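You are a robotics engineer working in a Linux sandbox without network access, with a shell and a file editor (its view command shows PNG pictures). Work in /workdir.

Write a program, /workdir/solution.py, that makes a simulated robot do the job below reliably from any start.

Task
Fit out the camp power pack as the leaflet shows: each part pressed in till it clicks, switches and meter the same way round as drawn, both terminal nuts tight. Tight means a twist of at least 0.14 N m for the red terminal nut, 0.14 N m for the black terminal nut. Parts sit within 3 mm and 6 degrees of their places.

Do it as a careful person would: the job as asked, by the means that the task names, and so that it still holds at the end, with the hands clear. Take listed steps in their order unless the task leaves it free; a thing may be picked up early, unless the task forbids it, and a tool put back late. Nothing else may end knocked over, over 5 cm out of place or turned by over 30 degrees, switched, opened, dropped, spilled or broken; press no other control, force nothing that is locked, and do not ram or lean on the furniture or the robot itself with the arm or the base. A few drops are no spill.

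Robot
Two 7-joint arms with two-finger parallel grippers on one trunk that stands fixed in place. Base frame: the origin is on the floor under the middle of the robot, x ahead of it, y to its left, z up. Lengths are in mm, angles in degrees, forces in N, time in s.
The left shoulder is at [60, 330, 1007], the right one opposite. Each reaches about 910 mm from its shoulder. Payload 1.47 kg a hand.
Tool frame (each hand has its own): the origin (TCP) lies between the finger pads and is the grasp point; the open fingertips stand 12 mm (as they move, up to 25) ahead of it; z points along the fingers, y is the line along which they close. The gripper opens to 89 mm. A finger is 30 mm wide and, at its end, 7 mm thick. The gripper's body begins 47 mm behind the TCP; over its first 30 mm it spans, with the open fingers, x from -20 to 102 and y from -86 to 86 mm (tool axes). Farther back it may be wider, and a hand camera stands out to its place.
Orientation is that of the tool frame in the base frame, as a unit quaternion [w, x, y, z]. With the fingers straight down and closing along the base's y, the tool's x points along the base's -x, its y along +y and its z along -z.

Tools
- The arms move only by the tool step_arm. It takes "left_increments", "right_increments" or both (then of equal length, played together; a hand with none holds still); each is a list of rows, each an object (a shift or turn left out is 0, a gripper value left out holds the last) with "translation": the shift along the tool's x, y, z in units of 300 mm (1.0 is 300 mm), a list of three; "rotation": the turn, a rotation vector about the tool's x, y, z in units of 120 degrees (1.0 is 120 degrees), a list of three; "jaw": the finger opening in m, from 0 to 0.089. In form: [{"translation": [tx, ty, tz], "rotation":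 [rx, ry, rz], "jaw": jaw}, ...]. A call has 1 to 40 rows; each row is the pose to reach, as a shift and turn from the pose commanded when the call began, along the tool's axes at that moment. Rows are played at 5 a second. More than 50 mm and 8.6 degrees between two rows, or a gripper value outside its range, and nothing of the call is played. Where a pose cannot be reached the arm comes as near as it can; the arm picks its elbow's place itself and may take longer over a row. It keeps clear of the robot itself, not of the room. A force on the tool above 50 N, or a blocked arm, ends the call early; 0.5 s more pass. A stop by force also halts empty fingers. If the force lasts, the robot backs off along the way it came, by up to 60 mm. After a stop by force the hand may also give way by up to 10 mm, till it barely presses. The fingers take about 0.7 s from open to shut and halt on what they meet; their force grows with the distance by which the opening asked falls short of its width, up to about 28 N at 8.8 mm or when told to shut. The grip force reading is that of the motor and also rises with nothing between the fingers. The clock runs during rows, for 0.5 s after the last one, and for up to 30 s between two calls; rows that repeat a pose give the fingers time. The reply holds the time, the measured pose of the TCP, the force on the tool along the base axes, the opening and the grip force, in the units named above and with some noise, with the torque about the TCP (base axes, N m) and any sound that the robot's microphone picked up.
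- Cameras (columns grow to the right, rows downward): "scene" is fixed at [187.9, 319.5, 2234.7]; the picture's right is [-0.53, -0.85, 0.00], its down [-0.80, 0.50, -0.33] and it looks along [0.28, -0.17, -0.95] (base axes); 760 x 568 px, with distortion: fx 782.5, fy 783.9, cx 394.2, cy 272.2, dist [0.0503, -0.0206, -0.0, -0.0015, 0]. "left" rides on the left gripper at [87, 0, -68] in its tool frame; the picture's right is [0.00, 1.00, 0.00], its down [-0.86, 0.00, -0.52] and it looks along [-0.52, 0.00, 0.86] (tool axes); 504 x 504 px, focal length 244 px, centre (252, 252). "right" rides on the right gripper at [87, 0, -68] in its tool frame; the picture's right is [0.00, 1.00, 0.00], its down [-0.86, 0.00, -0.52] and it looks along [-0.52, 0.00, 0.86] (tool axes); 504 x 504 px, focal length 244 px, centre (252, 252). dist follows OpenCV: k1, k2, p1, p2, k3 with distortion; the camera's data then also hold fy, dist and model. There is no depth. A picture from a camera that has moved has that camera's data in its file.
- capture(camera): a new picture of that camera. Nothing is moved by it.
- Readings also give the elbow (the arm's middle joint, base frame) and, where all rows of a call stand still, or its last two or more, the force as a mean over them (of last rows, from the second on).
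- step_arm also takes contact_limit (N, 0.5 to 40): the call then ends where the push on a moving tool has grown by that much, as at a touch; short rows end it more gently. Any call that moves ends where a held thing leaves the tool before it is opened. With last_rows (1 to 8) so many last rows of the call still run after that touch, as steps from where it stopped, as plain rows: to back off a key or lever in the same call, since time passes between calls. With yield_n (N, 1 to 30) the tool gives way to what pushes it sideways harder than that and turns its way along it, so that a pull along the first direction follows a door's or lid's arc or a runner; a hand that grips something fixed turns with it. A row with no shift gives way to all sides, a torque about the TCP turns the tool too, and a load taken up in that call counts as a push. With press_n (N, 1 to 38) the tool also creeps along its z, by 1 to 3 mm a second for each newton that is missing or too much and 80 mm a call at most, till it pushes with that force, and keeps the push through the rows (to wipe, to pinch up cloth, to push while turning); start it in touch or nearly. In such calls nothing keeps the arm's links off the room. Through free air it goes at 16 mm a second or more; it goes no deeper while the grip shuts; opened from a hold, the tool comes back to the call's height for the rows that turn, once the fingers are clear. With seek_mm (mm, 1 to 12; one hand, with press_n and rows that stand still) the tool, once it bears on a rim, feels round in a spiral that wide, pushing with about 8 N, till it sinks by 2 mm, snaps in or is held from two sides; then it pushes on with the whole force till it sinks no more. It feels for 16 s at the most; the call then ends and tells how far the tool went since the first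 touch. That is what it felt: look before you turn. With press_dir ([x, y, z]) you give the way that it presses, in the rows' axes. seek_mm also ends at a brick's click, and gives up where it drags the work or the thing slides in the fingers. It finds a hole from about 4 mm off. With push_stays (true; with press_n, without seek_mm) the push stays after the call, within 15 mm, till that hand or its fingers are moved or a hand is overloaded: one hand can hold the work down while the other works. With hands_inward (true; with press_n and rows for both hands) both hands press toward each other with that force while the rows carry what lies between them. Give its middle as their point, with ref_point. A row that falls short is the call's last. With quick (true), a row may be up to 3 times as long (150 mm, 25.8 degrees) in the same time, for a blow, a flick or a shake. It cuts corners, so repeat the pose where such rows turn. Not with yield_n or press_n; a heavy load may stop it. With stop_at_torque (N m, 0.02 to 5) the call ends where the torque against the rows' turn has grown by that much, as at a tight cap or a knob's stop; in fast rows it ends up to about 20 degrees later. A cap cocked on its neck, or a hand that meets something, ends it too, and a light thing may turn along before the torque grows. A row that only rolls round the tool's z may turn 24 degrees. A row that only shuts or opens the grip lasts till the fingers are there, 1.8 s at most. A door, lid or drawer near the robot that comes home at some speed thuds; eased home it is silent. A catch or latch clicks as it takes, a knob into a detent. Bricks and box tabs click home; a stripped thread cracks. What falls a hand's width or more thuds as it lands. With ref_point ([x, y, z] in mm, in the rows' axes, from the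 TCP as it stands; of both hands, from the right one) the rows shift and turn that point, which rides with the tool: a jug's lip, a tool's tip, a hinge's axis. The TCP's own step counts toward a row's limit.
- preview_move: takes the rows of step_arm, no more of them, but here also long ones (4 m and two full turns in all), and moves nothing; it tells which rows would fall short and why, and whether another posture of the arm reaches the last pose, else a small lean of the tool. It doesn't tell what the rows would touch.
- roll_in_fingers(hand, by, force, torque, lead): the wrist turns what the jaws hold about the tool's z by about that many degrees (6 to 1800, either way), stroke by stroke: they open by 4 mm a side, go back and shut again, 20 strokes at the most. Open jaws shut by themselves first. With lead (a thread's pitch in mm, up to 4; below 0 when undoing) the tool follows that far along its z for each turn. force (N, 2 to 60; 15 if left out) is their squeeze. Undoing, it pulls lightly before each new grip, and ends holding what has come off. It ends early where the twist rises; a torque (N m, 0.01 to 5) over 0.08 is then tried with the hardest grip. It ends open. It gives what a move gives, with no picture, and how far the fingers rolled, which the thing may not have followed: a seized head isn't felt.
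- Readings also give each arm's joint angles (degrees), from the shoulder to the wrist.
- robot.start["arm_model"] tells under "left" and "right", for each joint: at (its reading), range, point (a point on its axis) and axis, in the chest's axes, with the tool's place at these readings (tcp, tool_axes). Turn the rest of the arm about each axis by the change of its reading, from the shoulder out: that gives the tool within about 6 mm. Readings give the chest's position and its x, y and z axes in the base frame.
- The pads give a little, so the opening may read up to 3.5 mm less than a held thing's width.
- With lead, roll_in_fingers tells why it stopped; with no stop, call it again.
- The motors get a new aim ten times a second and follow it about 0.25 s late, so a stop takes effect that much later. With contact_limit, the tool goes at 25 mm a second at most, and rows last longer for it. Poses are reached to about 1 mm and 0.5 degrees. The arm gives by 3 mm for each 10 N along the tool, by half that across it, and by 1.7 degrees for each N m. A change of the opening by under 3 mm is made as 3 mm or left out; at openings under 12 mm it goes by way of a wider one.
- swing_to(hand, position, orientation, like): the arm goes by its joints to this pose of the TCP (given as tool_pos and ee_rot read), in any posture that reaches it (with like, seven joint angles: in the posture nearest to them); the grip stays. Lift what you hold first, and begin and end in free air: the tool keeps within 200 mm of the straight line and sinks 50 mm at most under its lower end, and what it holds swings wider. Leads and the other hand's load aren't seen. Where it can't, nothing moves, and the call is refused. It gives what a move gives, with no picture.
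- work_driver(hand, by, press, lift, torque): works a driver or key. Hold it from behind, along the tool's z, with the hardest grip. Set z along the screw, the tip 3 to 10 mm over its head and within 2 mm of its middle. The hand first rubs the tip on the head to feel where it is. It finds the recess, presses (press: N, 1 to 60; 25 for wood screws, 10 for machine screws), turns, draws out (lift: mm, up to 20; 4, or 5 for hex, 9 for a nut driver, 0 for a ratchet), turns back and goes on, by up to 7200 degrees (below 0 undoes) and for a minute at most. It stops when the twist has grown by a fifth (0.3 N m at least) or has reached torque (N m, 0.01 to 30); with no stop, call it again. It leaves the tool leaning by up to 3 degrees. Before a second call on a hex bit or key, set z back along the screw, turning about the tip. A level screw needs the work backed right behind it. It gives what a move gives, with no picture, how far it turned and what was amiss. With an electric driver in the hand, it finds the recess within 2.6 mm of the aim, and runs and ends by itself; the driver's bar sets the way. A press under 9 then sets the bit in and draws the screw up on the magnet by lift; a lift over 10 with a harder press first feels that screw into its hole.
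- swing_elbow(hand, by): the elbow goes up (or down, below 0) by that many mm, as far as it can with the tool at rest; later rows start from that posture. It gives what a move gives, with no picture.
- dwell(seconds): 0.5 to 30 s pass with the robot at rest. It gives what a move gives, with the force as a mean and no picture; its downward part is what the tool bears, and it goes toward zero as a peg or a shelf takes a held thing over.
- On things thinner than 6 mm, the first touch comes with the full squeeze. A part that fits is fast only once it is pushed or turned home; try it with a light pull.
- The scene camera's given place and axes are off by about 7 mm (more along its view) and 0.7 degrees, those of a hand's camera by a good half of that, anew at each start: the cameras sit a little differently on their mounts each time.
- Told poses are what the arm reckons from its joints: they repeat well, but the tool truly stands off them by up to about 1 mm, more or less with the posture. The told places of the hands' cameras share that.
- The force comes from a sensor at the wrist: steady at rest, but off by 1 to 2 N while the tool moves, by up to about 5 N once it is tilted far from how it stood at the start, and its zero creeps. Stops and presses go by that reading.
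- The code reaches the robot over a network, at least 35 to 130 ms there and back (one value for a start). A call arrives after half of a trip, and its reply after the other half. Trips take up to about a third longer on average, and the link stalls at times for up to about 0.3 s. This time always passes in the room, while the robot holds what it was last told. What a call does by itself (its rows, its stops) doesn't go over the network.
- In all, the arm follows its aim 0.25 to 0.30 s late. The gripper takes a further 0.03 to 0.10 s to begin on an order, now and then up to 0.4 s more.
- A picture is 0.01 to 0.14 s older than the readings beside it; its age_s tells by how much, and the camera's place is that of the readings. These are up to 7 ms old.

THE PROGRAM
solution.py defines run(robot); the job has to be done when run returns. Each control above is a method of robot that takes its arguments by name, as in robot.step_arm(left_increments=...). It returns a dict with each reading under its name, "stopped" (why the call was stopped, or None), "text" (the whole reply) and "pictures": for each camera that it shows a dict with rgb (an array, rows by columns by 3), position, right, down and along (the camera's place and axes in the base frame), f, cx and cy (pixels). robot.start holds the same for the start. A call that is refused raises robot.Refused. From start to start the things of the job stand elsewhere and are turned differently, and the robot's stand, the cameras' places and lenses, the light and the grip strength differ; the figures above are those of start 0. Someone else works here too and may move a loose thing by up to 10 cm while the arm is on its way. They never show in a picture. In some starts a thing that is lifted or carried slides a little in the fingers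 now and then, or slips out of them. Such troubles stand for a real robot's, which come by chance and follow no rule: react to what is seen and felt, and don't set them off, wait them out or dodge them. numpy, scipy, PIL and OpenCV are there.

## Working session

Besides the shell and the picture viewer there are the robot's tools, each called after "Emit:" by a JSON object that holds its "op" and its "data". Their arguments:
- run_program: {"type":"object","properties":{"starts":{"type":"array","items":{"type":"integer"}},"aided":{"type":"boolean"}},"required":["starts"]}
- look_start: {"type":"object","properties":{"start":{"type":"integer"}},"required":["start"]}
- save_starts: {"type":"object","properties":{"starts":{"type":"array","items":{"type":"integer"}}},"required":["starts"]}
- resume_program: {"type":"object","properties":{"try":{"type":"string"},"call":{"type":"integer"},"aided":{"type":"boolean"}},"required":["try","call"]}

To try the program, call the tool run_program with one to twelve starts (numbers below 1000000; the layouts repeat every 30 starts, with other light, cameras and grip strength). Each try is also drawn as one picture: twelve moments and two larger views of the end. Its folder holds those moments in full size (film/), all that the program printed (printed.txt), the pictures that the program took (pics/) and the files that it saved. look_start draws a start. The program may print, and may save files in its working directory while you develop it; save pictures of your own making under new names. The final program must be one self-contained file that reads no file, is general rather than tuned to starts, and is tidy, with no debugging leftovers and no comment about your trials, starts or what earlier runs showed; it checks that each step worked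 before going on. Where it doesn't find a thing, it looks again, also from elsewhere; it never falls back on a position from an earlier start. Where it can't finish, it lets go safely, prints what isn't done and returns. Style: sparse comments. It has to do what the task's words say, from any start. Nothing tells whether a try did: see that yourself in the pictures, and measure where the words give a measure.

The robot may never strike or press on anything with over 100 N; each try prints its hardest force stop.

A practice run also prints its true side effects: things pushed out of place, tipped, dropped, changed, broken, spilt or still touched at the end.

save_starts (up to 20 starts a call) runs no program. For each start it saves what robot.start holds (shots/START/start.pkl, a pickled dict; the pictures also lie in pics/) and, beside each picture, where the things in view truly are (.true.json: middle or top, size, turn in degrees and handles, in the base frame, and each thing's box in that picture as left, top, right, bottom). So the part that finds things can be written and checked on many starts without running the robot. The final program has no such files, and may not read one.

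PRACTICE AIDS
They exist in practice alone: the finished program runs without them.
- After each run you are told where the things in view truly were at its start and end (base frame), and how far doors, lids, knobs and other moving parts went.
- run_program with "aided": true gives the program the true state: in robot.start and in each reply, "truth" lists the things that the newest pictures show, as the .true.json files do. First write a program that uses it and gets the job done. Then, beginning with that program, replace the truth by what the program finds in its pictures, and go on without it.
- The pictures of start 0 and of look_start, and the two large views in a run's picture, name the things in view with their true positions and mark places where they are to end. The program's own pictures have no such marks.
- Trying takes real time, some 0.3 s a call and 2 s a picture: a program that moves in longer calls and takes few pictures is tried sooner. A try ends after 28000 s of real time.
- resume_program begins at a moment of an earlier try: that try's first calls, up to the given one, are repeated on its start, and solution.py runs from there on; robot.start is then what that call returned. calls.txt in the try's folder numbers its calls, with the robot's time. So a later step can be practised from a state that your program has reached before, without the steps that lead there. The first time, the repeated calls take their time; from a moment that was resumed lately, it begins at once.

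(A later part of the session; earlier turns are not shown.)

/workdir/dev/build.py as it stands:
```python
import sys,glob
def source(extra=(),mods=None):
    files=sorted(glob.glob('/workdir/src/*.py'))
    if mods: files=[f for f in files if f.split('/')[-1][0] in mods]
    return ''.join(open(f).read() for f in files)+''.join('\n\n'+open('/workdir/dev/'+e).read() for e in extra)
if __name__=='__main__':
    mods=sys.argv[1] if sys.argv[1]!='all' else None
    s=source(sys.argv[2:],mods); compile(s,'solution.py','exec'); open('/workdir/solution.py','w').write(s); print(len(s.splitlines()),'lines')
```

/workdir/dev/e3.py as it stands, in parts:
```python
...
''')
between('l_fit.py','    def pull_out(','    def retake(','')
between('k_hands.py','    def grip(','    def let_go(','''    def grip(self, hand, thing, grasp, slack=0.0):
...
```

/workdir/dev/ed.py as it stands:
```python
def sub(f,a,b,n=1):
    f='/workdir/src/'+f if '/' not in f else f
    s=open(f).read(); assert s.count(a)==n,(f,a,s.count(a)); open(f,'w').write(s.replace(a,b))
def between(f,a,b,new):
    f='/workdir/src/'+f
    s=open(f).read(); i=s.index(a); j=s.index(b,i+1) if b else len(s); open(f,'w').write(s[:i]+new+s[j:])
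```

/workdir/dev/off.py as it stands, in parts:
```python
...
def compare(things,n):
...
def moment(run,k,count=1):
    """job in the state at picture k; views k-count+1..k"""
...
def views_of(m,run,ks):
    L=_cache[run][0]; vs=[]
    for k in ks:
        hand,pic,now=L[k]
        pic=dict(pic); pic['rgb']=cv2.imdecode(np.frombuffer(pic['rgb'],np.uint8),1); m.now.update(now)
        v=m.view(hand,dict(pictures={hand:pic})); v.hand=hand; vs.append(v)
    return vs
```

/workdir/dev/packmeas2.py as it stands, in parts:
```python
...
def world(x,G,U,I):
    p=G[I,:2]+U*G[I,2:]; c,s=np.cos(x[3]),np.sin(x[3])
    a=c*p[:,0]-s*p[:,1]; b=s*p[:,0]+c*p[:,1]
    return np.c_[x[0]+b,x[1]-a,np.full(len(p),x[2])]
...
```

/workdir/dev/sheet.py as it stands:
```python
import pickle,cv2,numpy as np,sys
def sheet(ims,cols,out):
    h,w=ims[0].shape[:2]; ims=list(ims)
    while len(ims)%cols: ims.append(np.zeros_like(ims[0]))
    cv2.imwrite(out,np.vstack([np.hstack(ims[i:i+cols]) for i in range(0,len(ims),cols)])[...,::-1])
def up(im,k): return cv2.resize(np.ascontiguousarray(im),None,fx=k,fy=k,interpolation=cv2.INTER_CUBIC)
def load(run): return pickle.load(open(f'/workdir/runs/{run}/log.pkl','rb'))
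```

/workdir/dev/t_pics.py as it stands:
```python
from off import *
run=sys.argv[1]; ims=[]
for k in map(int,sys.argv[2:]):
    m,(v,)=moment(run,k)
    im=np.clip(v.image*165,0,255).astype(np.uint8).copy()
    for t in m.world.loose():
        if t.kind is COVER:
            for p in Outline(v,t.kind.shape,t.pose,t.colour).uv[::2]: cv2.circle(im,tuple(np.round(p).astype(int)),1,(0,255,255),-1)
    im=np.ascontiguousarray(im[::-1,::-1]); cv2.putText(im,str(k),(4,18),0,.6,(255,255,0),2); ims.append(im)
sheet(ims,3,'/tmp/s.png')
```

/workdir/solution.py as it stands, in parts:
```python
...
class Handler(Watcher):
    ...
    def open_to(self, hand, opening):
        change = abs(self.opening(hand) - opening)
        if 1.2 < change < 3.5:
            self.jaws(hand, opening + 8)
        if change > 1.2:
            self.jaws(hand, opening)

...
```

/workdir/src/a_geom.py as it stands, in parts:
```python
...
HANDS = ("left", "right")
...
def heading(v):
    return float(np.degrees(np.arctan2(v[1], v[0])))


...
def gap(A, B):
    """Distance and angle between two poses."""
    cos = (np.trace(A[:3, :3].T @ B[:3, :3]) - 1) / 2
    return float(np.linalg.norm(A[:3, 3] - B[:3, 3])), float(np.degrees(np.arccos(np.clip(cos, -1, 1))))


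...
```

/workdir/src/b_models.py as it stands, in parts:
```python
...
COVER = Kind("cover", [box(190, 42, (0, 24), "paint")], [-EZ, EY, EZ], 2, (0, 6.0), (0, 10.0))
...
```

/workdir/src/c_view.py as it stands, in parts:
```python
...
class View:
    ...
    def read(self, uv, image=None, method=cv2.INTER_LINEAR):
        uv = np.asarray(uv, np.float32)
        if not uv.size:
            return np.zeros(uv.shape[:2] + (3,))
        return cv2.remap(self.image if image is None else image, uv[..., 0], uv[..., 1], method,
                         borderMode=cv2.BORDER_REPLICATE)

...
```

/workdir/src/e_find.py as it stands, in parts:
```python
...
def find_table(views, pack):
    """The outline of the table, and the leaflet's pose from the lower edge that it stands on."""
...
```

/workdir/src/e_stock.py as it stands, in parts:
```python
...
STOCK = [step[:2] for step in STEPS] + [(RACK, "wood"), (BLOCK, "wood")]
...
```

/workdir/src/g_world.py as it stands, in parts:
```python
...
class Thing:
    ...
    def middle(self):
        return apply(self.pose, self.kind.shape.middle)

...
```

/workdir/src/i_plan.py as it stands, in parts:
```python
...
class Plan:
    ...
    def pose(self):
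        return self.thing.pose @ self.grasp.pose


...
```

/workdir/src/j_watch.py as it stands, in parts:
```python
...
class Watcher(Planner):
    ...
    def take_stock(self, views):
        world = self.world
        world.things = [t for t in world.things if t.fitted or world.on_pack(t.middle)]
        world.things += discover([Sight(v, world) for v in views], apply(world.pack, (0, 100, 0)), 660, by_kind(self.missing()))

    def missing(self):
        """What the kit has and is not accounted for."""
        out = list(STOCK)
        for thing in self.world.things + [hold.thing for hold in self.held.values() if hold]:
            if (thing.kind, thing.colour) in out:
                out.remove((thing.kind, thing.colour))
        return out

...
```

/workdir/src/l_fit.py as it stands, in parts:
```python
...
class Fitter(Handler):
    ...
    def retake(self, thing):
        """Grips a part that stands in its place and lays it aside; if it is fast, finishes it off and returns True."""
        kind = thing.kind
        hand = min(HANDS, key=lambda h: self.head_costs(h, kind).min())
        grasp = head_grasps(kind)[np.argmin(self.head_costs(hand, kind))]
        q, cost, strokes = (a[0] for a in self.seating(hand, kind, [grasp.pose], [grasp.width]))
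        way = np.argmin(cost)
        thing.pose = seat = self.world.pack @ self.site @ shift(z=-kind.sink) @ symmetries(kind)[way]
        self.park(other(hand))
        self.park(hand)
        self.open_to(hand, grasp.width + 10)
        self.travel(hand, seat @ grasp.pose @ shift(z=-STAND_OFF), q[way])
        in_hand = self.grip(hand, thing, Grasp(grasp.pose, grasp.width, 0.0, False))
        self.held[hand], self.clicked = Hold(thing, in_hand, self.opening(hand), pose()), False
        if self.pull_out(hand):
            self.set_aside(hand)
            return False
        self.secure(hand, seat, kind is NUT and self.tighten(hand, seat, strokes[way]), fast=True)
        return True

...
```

```bash
cd /workdir; awk '/^STEP 18/{f=1} f' runs/031_start10/trace.txt | grep -E "picture|SEATED|PRESSED|TROUBLE|DISCOVER|HAND_OVER" | awk '/SEATED/{f=1} f' | cut -c1-150 | head -40; grep -E "^STEP|SEATED" runs/031_start10/trace.txt | head -12 | cut -c1-100
```

```text
SEATED False False err [-6.8 -6.6 19.8] [ 0.5 -0.4 -0.1] F=-0 (0.1s)
TROUBLE in fit: the clear cover does not go into its place
   646 picture #109 right
   651 picture #110 right
   655 picture #111 right
HAND_OVER
   667 picture #112 right
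   669 picture #113 left
   680 picture #114 left
PRESSED False 8N h=5.9 (0.0s)
PRESSED False 25N h=1.5 (0.0s)
PRESSED False 10N h=1.2 (0.0s)
PRESSED False 27N h=0.6 (0.0s)
SEATED True False err [-0.2 -0.4  0.5] [-0.1  0.1  0. ] F=27 (0.1s)
PRESSED False 44N  (0.0s)
TROUBLE in fit: the clear cover is not home
   729 picture #115 right
   734 picture #116 left
   737 picture #117 left
   740 picture #118 left
DISCOVER 1 ['clear cover [542.  72. 844.] r0 0.35']
   744 picture #119 left
   748 picture #120 left
   751 picture #121 left
   754 picture #122 left
   757 picture #123 left
   760 picture #124 left
   763 picture #125 left
   766 picture #126 left
   769 picture #127 left
   772 picture #128 left
   775 picture #129 left
   778 picture #130 left
   781 picture #131 left
   785 picture #132 right
   788 picture #133 right
   791 picture #134 right
   794 picture #135 right
   797 picture #136 right
   800 picture #137 right
STEP 4 blue USB outlet call 82 t=155
SEATED True True err [ 0.3  0.2 -0.9] [ 0.  -0.1 -0.4] F=21 (0.1s)
STEP 5 white volt meter call 156 t=271
SEATED True True err [-0.1 -0.3  0. ] [-0.1  0.6  0.3] F=20 (0.2s)
STEP 13 yellow fuse call 233 t=386
SEATED True True err [ 0.2 -0.3 -0.4] [-0.  -0.  -0.2] F=23 (0.0s)
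STEP 16 red fuse call 281 t=460
SEATED True True err [-1.1  0.2  1.5] [-0.6  0.2  0.1] F=16 (0.0s)
STEP 18 clear cover call 379 t=611
SEATED False False err [-6.8 -6.6 19.8] [ 0.5 -0.4 -0.1] F=-0 (0.1s)
SEATED True False err [-0.2 -0.4  0.5] [-0.1  0.1  0. ] F=27 (0.1s)
SEATED True True err [ 0.3  0.8 -1.6] [-0.  -0.7  0.2] F=23 (0.0s)
```

```bash
cd /workdir/dev; export OMP_NUM_THREADS=1 OPENBLAS_NUM_THREADS=1; python t_pics.py 031_start10 111 113 114 115 116 118; awk '/picture #114/{f=1} f' ../runs/031_start10/trace.txt | head -48 | sed -E "s/ q=\[[^]]*\]//" | cut -c1-140 | awk 'NR%2==0 || /^[A-Z]/'
```

```text
PACK 0.71 [ 0.3 -0.9  0.1] [0. 0. 0.] (0.0s)
LOCATE 0 [ 0.4 -0.4 -0. ] [-0.   0.3  0.3]
   681 [1162|1641]  l  p=[543.5, 1.4, 882.8] f=[-0.4, 0.6, 0.2] o=43.2/28.2  
   683 [1165|1647]  l  p=[543.3, 1.1, 866.6] f=[-0.2, 1.2, 3.8] o=43.2/28.1  
PRESSED False 8N h=5.9 (0.0s)
   686 [1169|1654]  l  p=[543.2, 1.0, 866.6] f=[1.1, 0.3, 13.3] o=42.8/28.3  
   688 [1171|1659]  l  p=[542.4, 1.8, 862.7] f=[-1.4, 0.1, 18.6] o=42.8/27.9  
   690 [1174|1665]  l  p=[542.4, 1.7, 862.3] f=[0.1, 0.7, 28.5] o=42.8/27.6  
PRESSED False 25N h=1.5 (0.0s)
WRIGGLE
   692 [1176|1670]  l  p=[542.3, 1.7, 862.2] f=[-2.1, 2.2, 6.7] o=42.8/27.9  
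   694 [1184|1685]  l {'press_n': 8} p=[543.1, 0.8, 862.0] f=[-1.8, 1.1, 6.8] o=42.8/27.9  
   696 [1186|1690]  l {'contact_limit': 4.0} p=[543.1, 1.5, 861.9] f=[-1.3, 0.8, 0.4] o=42.8/28.3 TOUCH 
   698 [1189|1695]  l  p=[543.0, 1.3, 861.9] f=[-2.1, 2.4, 9.7] o=42.8/27.3  
PRESSED False 10N h=1.2 (0.0s)
   699 [1190|1698]  l  p=[542.7, 1.3, 861.8] f=[0.9, -0.7, 9.9] o=42.8/28.1  
   701 [1193|1703]  l  p=[542.9, 1.3, 861.6] f=[0.6, 0.0, 17.2] o=42.8/27.4  
   703 [1195|1709]  l  p=[542.8, 1.3, 861.5] f=[-1.7, 1.2, 26.0] o=42.8/27.7  
   705 [1198|1714]  l  p=[542.7, 1.3, 861.3] f=[-0.2, 0.5, 27.4] o=42.8/27.6  
PRESSED False 27N h=0.6 (0.0s)
SEATED True False err [-0.2 -0.4  0.5] [-0.1  0.1  0. ] F=27 (0.1s)
   707 [1200|1719]  l  p=[542.7, 1.3, 861.3] f=[-0.2, 0.4, 0.7] o=42.8/27.9  
   709 [1203|1722]  l  p=[542.0, 1.0, 911.7] f=[-0.3, 0.3, 0.5] o=51.2/0.1  
PUSH_HOME
   710 [1204|1723]  l  p=[542.1, 1.0, 911.8] f=[-0.3, 0.1, 0.4] o=0.0/21.5  
   712 [1207|1727]  l {'contact_limit': 4.0} p=[543.7, 14.1, 877.0] f=[-0.7, 0.4, 1.4] o=0.0/22.1 TOUCH 
   714 [1210|1732]  l  p=[544.1, 14.4, 876.3] f=[-0.5, 0.4, 18.7] o=0.0/22.3  
   716 [1212|1737]  l  p=[543.9, 14.6, 876.1] f=[0.1, 1.1, 29.5] o=0.0/21.9  
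   718 [1215|1742]  l  p=[544.0, 14.6, 876.0] f=[0.3, 0.3, 37.9] o=0.0/22.0  
```

View /tmp/s.png

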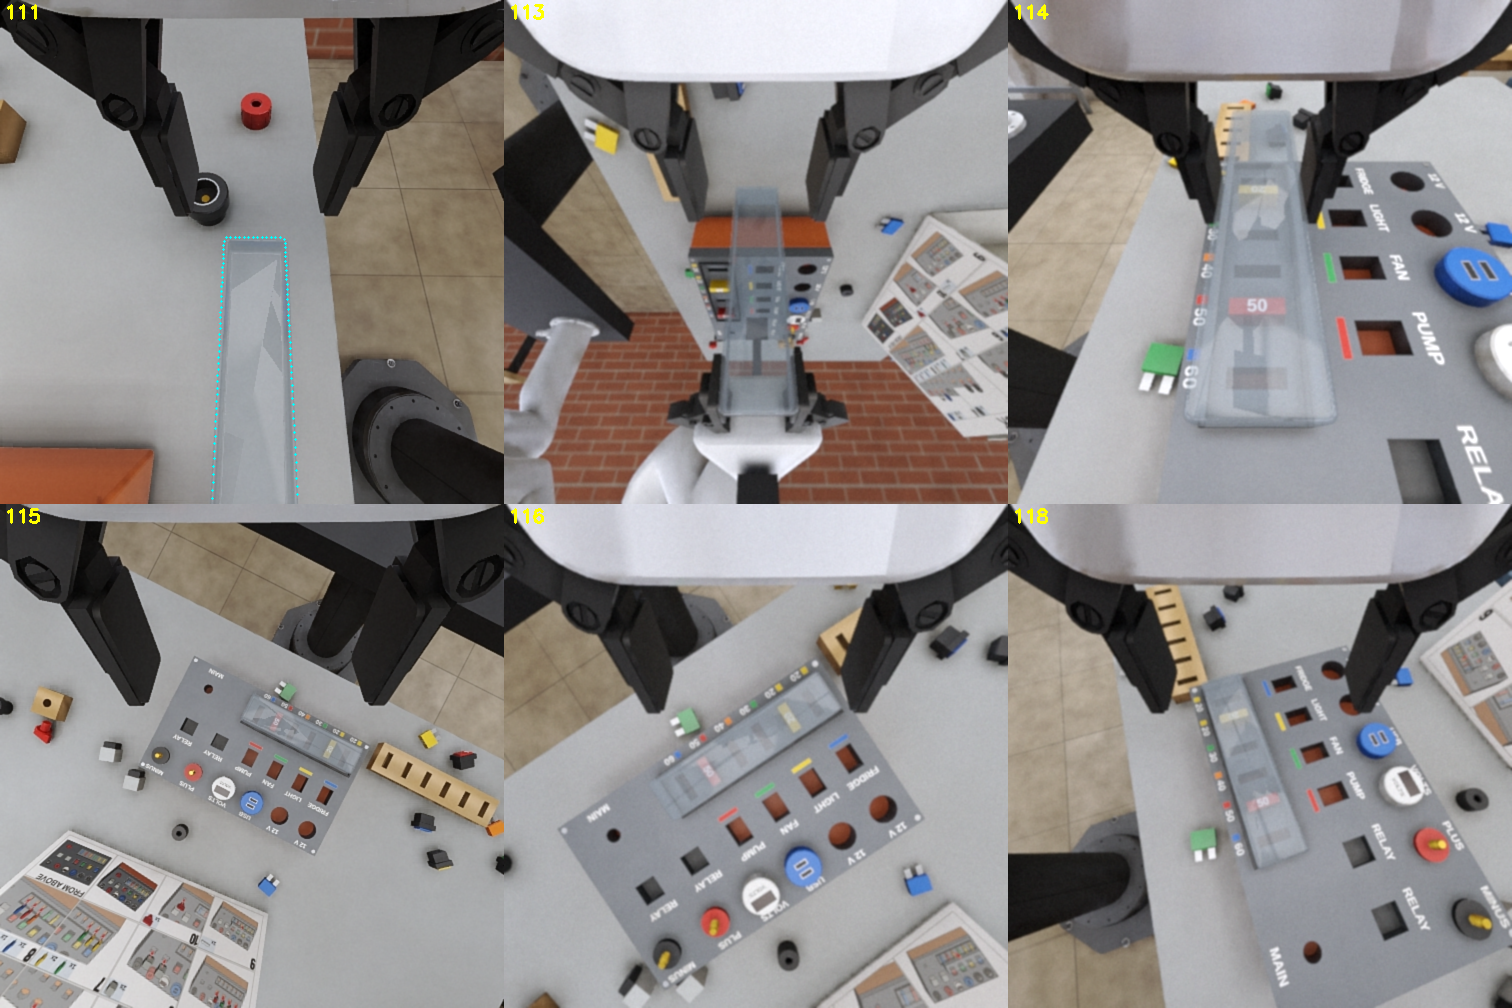

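```bash
cd /workdir/dev; export OMP_NUM_THREADS=1 OPENBLAS_NUM_THREADS=1; cat > t_survey.py <<'E'
from off import *
for run in sys.argv[1:]:
    m,_=moment(run,22); w=m.world; old=list(w.things); n=int(run.split('start')[1])
    m.held={h:None for h in HANDS}
    vs=views_of(m,run,range(20))
    w.table,w.leaflet,_=find_table(vs,w.pack); w.things=[]
    t0=time.time(); m.take_stock(vs)
    errs,bad=compare(w.things,n)
    c=[t for t in w.things if t.kind is COVER]; oc=[t for t in old if t.kind is COVER]
    print(run,len(w.things),'missing',[(k.name,c) for k,c in m.missing()],'bad',bad,'cover',[(t.rest,round(t.fit,2),round(t.share,2),np.round(gap(t.pose,oc[0].pose)[0],1) if oc else None) for t in c],round(time.time()-t0),flush=True)
E
R=($(ls ../runs | grep -E "^0(29|30|31)")); (python t_survey.py ${R[@]:0:14} > /tmp/a.txt & python t_survey.py ${R[@]:14} > /tmp/b.txt; wait); cat /tmp/a.txt /tmp/b.txt | sed 's/np.float64//g' | cut -c1-220
```

```text
029_start30 22 missing [] bad [] cover [(0, 0.51, (0.86), (0.1))] 24
029_start31 22 missing [] bad [] cover [(0, 0.38, (0.82), (0.6))] 23
029_start32 22 missing [] bad [] cover [(0, 0.55, (0.81), (0.0))] 24
029_start33 22 missing [] bad [] cover [(0, 0.37, (0.89), (0.0))] 25
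029_start35 22 missing [] bad [] cover [(0, 0.58, (0.85), (0.0))] 25
029_start36 22 missing [] bad [] cover [(0, 0.48, (0.82), (5.0))] 23
029_start51 22 missing [] bad [] cover [(0, 0.63, (0.85), (0.1))] 24
029_start53 22 missing [] bad [] cover [(0, 0.36, (0.81), (5.6))] 30
029_start54 22 missing [] bad [] cover [(0, 0.44, (0.86), (0.1))] 25
029_start55 23 missing [] bad [] cover [(0, 0.27, (0.83), (0.6))] 25
030_start37 22 missing [] bad [] cover [(0, 0.5, (0.81), (0.0))] 25
030_start38 22 missing [] bad [] cover [(0, 0.39, (0.83), (0.1))] 23
030_start39 22 missing [] bad [] cover [(0, 0.47, (0.83), (3.1))] 24
030_start40 22 missing [] bad [] cover [(0, 0.48, (0.81), (0.2))] 21
030_start41 22 missing [] bad [] cover [(0, 0.45, (0.84), (0.0))] 25
030_start42 22 missing [] bad [] cover [(0, 0.46, (0.8), (0.0))] 25
030_start43 22 missing [] bad [] cover [(0, 0.53, (0.83), (0.0))] 23
030_start44 22 missing [] bad [] cover [(0, 0.56, (0.86), (0.2))] 27
030_start45 22 missing [] bad [] cover [(0, 0.57, (0.8), (0.2))] 23
030_start46 22 missing [] bad [] cover [(0, 0.56, (0.86), (2.2))] 25
031_start1 22 missing [] bad [] cover [(0, 0.58, (0.84), (0.3))] 25
031_start10 22 missing [] bad [] cover [(0, 0.46, (0.82), (0.1))] 24
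031_start14 22 missing [] bad [] cover [(0, 0.4, (0.84), (5.8))] 24
031_start17 22 missing [] bad [] cover [(0, 0.37, (0.83), (0.0))] 24
031_start3 22 missing [] bad [] cover [(0, 0.33, (0.81), (0.0))] 24
031_start4 22 missing [] bad [] cover [(0, 0.33, (0.84), (0.0))] 22
031_start6 22 missing [] bad [] cover [(0, 0.62, (0.85), (0.2))] 27
031_start8 22 missing [] bad [] cover [(0, 0.52, (0.82), (0.0))] 24
```

```bash
cd /workdir/dev; export OMP_NUM_THREADS=1 OPENBLAS_NUM_THREADS=1; python - <<'E'
from off import *
import json,glob
print(open('geo.py').read()[:900])
for run in ['029_start55','029_start36','029_start53','031_start14','030_start39','030_start46']:
    m,_=moment(run,22); w=m.world; old=list(w.things); n=int(run.split('start')[1])
    m.held={h:None for h in HANDS}
    vs=views_of(m,run,range(20))
    w.table,w.leaflet,_=find_table(vs,w.pack); w.things=[]
    m.take_stock(vs)
    c=[t for t in w.things if t.kind is COVER][0]; oc=[t for t in old if t.kind is COVER][0]
    print(run,len(old),c.middle.round(1),oc.middle.round(1),round(heading(c.pose[:3,0])))
    if len(w.things)>22: print([(str(t),t.middle.round(),round(t.fit,2),round(t.share,2)) for t in w.things if min(np.linalg.norm(t.middle-o.middle) for o in old)>10 or t.fit<0.45])
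E
grep -l cover ../shots/6/*.json ../shots/6/pics/*.json; grep -E "cover" ../runs/029_start36/*.txt | head -12 | cut -c1-170
```

```text
import numpy as np, cv2, pickle, json
def ray(cam,uv):
    uv=np.atleast_2d(np.asarray(uv,float))
    K=np.array([[cam['f'],0,cam['cx']],[0,cam.get('fy',cam['f']),cam['cy']],[0,0,1.]])
    d=np.asarray(cam.get('dist',np.zeros(5)),float)
    n=cv2.undistortPoints(uv.reshape(-1,1,2),K,d).reshape(-1,2)
    return n[:,:1]*np.array(cam['right'])+n[:,1:]*np.array(cam['down'])+np.array(cam['along'])
def onz(cam,uv,z):
    r=ray(cam,uv); p=np.array(cam['position'])
    return p+r*((z-p[2])/r[:,2])[:,None]
def start(s): return pickle.load(open(f'/workdir/shots/{s}/start.pkl','rb'))
def truth(s):
    seen={}
    for c in ('scene','left','right'):
        for t in json.load(open(f'/workdir/shots/{s}/pics/000_{c}.true.json'))['things']:
            seen[(t['name'],tuple(t['centre']))]=t
    return list(seen.values())

029_start55 23 [759.5 266.8 752. ] [759.8 267.3 752. ] 53
[('wood rack', array([499., 285., 751.]), 0.4, np.float64(0.72)), ('wood block', array([497., 420., 752.]), 0.35, np.float64(0.9)), ('clear cover', array([759., 267., 752.]), 0.27, np.float64(0.83)), ('red nut', array([458., -69., 749.]), 0.58, np.float64(0.91))]
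029_start36 22 [532.3 230.2 752. ] [529.2 226.2 752. ] 51
029_start53 22 [847.2 238.8 752. ] [849.6 233.8 752. ] 99
031_start14 21 [474.2 215.4 752. ] [475.7 221.  752. ] 81
030_start39 21 [756.4 245.3 752. ] [758.2 242.8 752. ] 125
030_start46 21 [784.1 177.1 752. ] [785.9 178.4 752. ] 39
../runs/029_start36/trace.txt:CONFIRM clear cover True  fit 0.43 moved [-0.6  3.4] 0.0
../runs/029_start36/trace.txt:CONFIRM clear cover True  fit 0.71 moved [ 1.9 -2.3] 0.2
../runs/029_start36/trace.txt:PLAN 2.7 clear cover left at [530. 228. 752.] lean 46 w42 o56 snug=True to None (0.0s)
../runs/029_start36/trace.txt:PLAN 6.7 clear cover right at [530. 228. 752.] lean 10 w42 o56 snug=True to [ 600. -595.  740.] (0.4s)
../runs/029_start36/trace.txt:PLAN 2.7 clear cover left at [530. 228. 752.] lean 46 w42 o56 snug=True to None (0.0s)
../runs/029_start36/trace.txt:PLAN 6.7 clear cover right at [530. 228. 752.] lean 10 w42 o56 snug=True to [ 600. -595.  740.] (0.4s)
../runs/029_start36/trace.txt:PLAN 2.7 clear cover left at [530. 228. 752.] lean 46 w42 o56 snug=True to None (0.0s)
../runs/029_start36/trace.txt:PLAN 6.7 clear cover right at [530. 228. 752.] lean 10 w42 o56 snug=True to [ 600. -595.  740.] (0.3s)
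../runs/029_start36/trace.txt:PLAN 2.7 clear cover left at [530. 228. 752.] lean 46 w42 o56 snug=True to None (0.0s)
../runs/029_start36/trace.txt:PLAN 6.7 clear cover right at [530. 228. 752.] lean 10 w42 o56 snug=True to [ 600. -595.  740.] (0.3s)
../runs/029_start36/trace.txt:PLAN 2.7 clear cover left at [530. 228. 752.] lean 46 w42 o56 snug=True to None (0.0s)
../runs/029_start36/trace.txt:PLAN 6.7 clear cover right at [530. 228. 752.] lean 10 w42 o56 snug=True to [ 600. -595.  740.] (0.4s)grep: ../shots/6/*.json: No such file or directory
```

```bash
cd /workdir/dev; export OMP_NUM_THREADS=1 OPENBLAS_NUM_THREADS=1; python - <<'E'
from off import *
m,_=moment('029_start55',22)
from collections import Counter
c=Counter(str(t) for t in m.world.things)-Counter(f'{c} {k.name}' for k,c in STOCK); print(c)
for t in m.world.things:
    if str(t) in c: print(t,t.middle.round(),t.rest)
E
for r in $(ls ../runs | grep -E "^0(27|28|29)"); do echo $r $(awk '/^STEP 18/{f=1} /^STEP 19/{f=0} f' ../runs/$r/trace.txt | grep -E "SEATED|WRIGGLE|SEEK|TROUBLE in [a-z_]*: " | sed -E 's/ +/ /g; s/\[ /[/g; s/ \([0-9.]+s\)//; s/\] \[[^]]*\] F.*/]/' | cut -c1-60 | tr '\n' ';'); done | cut -c1-220
```

```text
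Counter({'wood block': 1})
wood block [ 670. -395.  752.] 0
wood block [497. 420. 752.] 0
027_start0
027_start1
027_start12 SEATED True err [1.4 0.1 1.3];
027_start13 SEEK True;SEATED True err [0.3 -0.9 -0.7];
027_start15 SEATED False err [-0.5 -0.2 1.1];
027_start2 SEATED True err [-1. -0.2 -0.6];
027_start21 SEATED True err [1.3 -0.2 2. ];
027_start24
027_start25
027_start28 SEATED True err [-0.5 -0.8 -0.8];
027_start3
027_start7 SEATED False err [-0. -0.3 0.7];
028_start1
028_start25
029_start30 TROUBLE in fit: the clear cover slid in the fingers;SEATED True True err [1.8 0.9 2.9];
029_start31 TROUBLE in fit: the clear cover slipped out of the fingers;TROUBLE in close_in: the clear cover is not to be seen;TROUBLE in step: the clear cover is not to be seen;
029_start32
029_start33 TROUBLE in fit: the clear cover slipped out of the fingers;TROUBLE in take: the clear cover slipped out of the fingers;TROUBLE in take: the clear cover slipped out of the fingers;TROUBLE in fit: the clear cov
029_start35 WRIGGLE;SEATED True True err [-1.4 -0.2 -1.8];
029_start36 SEATED True True err [1.4 -0.9 0.8];
029_start51
029_start53 TROUBLE in fit: the clear cover slid in the fingers;TROUBLE in fit: the clear cover slid in the fingers;TROUBLE in fit: the clear cover slid in the fingers;TROUBLE in fit: the clear cover slid in the fingers;
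029_start54
029_start55 WRIGGLE;SEATED True False err [-0.5 0.1 2.4];TROUBLE in fit: the clear cover is not home;TROUBLE in close_in: the clear cover is not to be seen;TROUBLE in step: the clear cover is not to be seen;awk: fatal: cannot open file `../runs/028_start1/trace.txt' for reading: No such file or directory
awk: fatal: cannot open file `../runs/028_start25/trace.txt' for reading: No such file or directory
```

```bash
cd /workdir/dev; export OMP_NUM_THREADS=1 OPENBLAS_NUM_THREADS=1; cat > /tmp/e1.py <<'E'
from ed import *
sub('l_fit.py','''        self.open_to(hand, grasp.width + 10)''','''        self.open_to(hand, grasp.width + (28 if kind is COVER else 10))''')
E
PYTHONPATH=. python /tmp/e1.py; cd ..; python dev/build.py all log.py x_trace.py; python dev/chk.py; tail -30 solution.py
```

```text
2932 lines
undefined set()
self attrs set()
unused [] [] ['noted']
longest 388
    try:
        _job_step(self, *a)
    except Exception as e:
        note("GAVE UP", traceback.format_exc())
        print("GAVE UP", a[1], a[0].name, repr(e))
        self.stick_hand = None
        try:
            self.recover()
        except Exception:
            note(traceback.format_exc())
        GIVEN.append(1)
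        self.fallen, self.mislaid = [], []
        if len(GIVEN) > 2:
            raise Trouble("too many")


GIVEN = []
Job.step = _go_on


def run(robot):
    STATES["model"] = {k: robot.start[k] for k in ("arm_model", "chest position")}
    try:
        _run(robot)
    except Exception:
        note(traceback.format_exc())
        print(traceback.format_exc()[-600:])
    finally:
        pickle.dump(STATES, open("states.pkl", "wb"))
        save_log()
```

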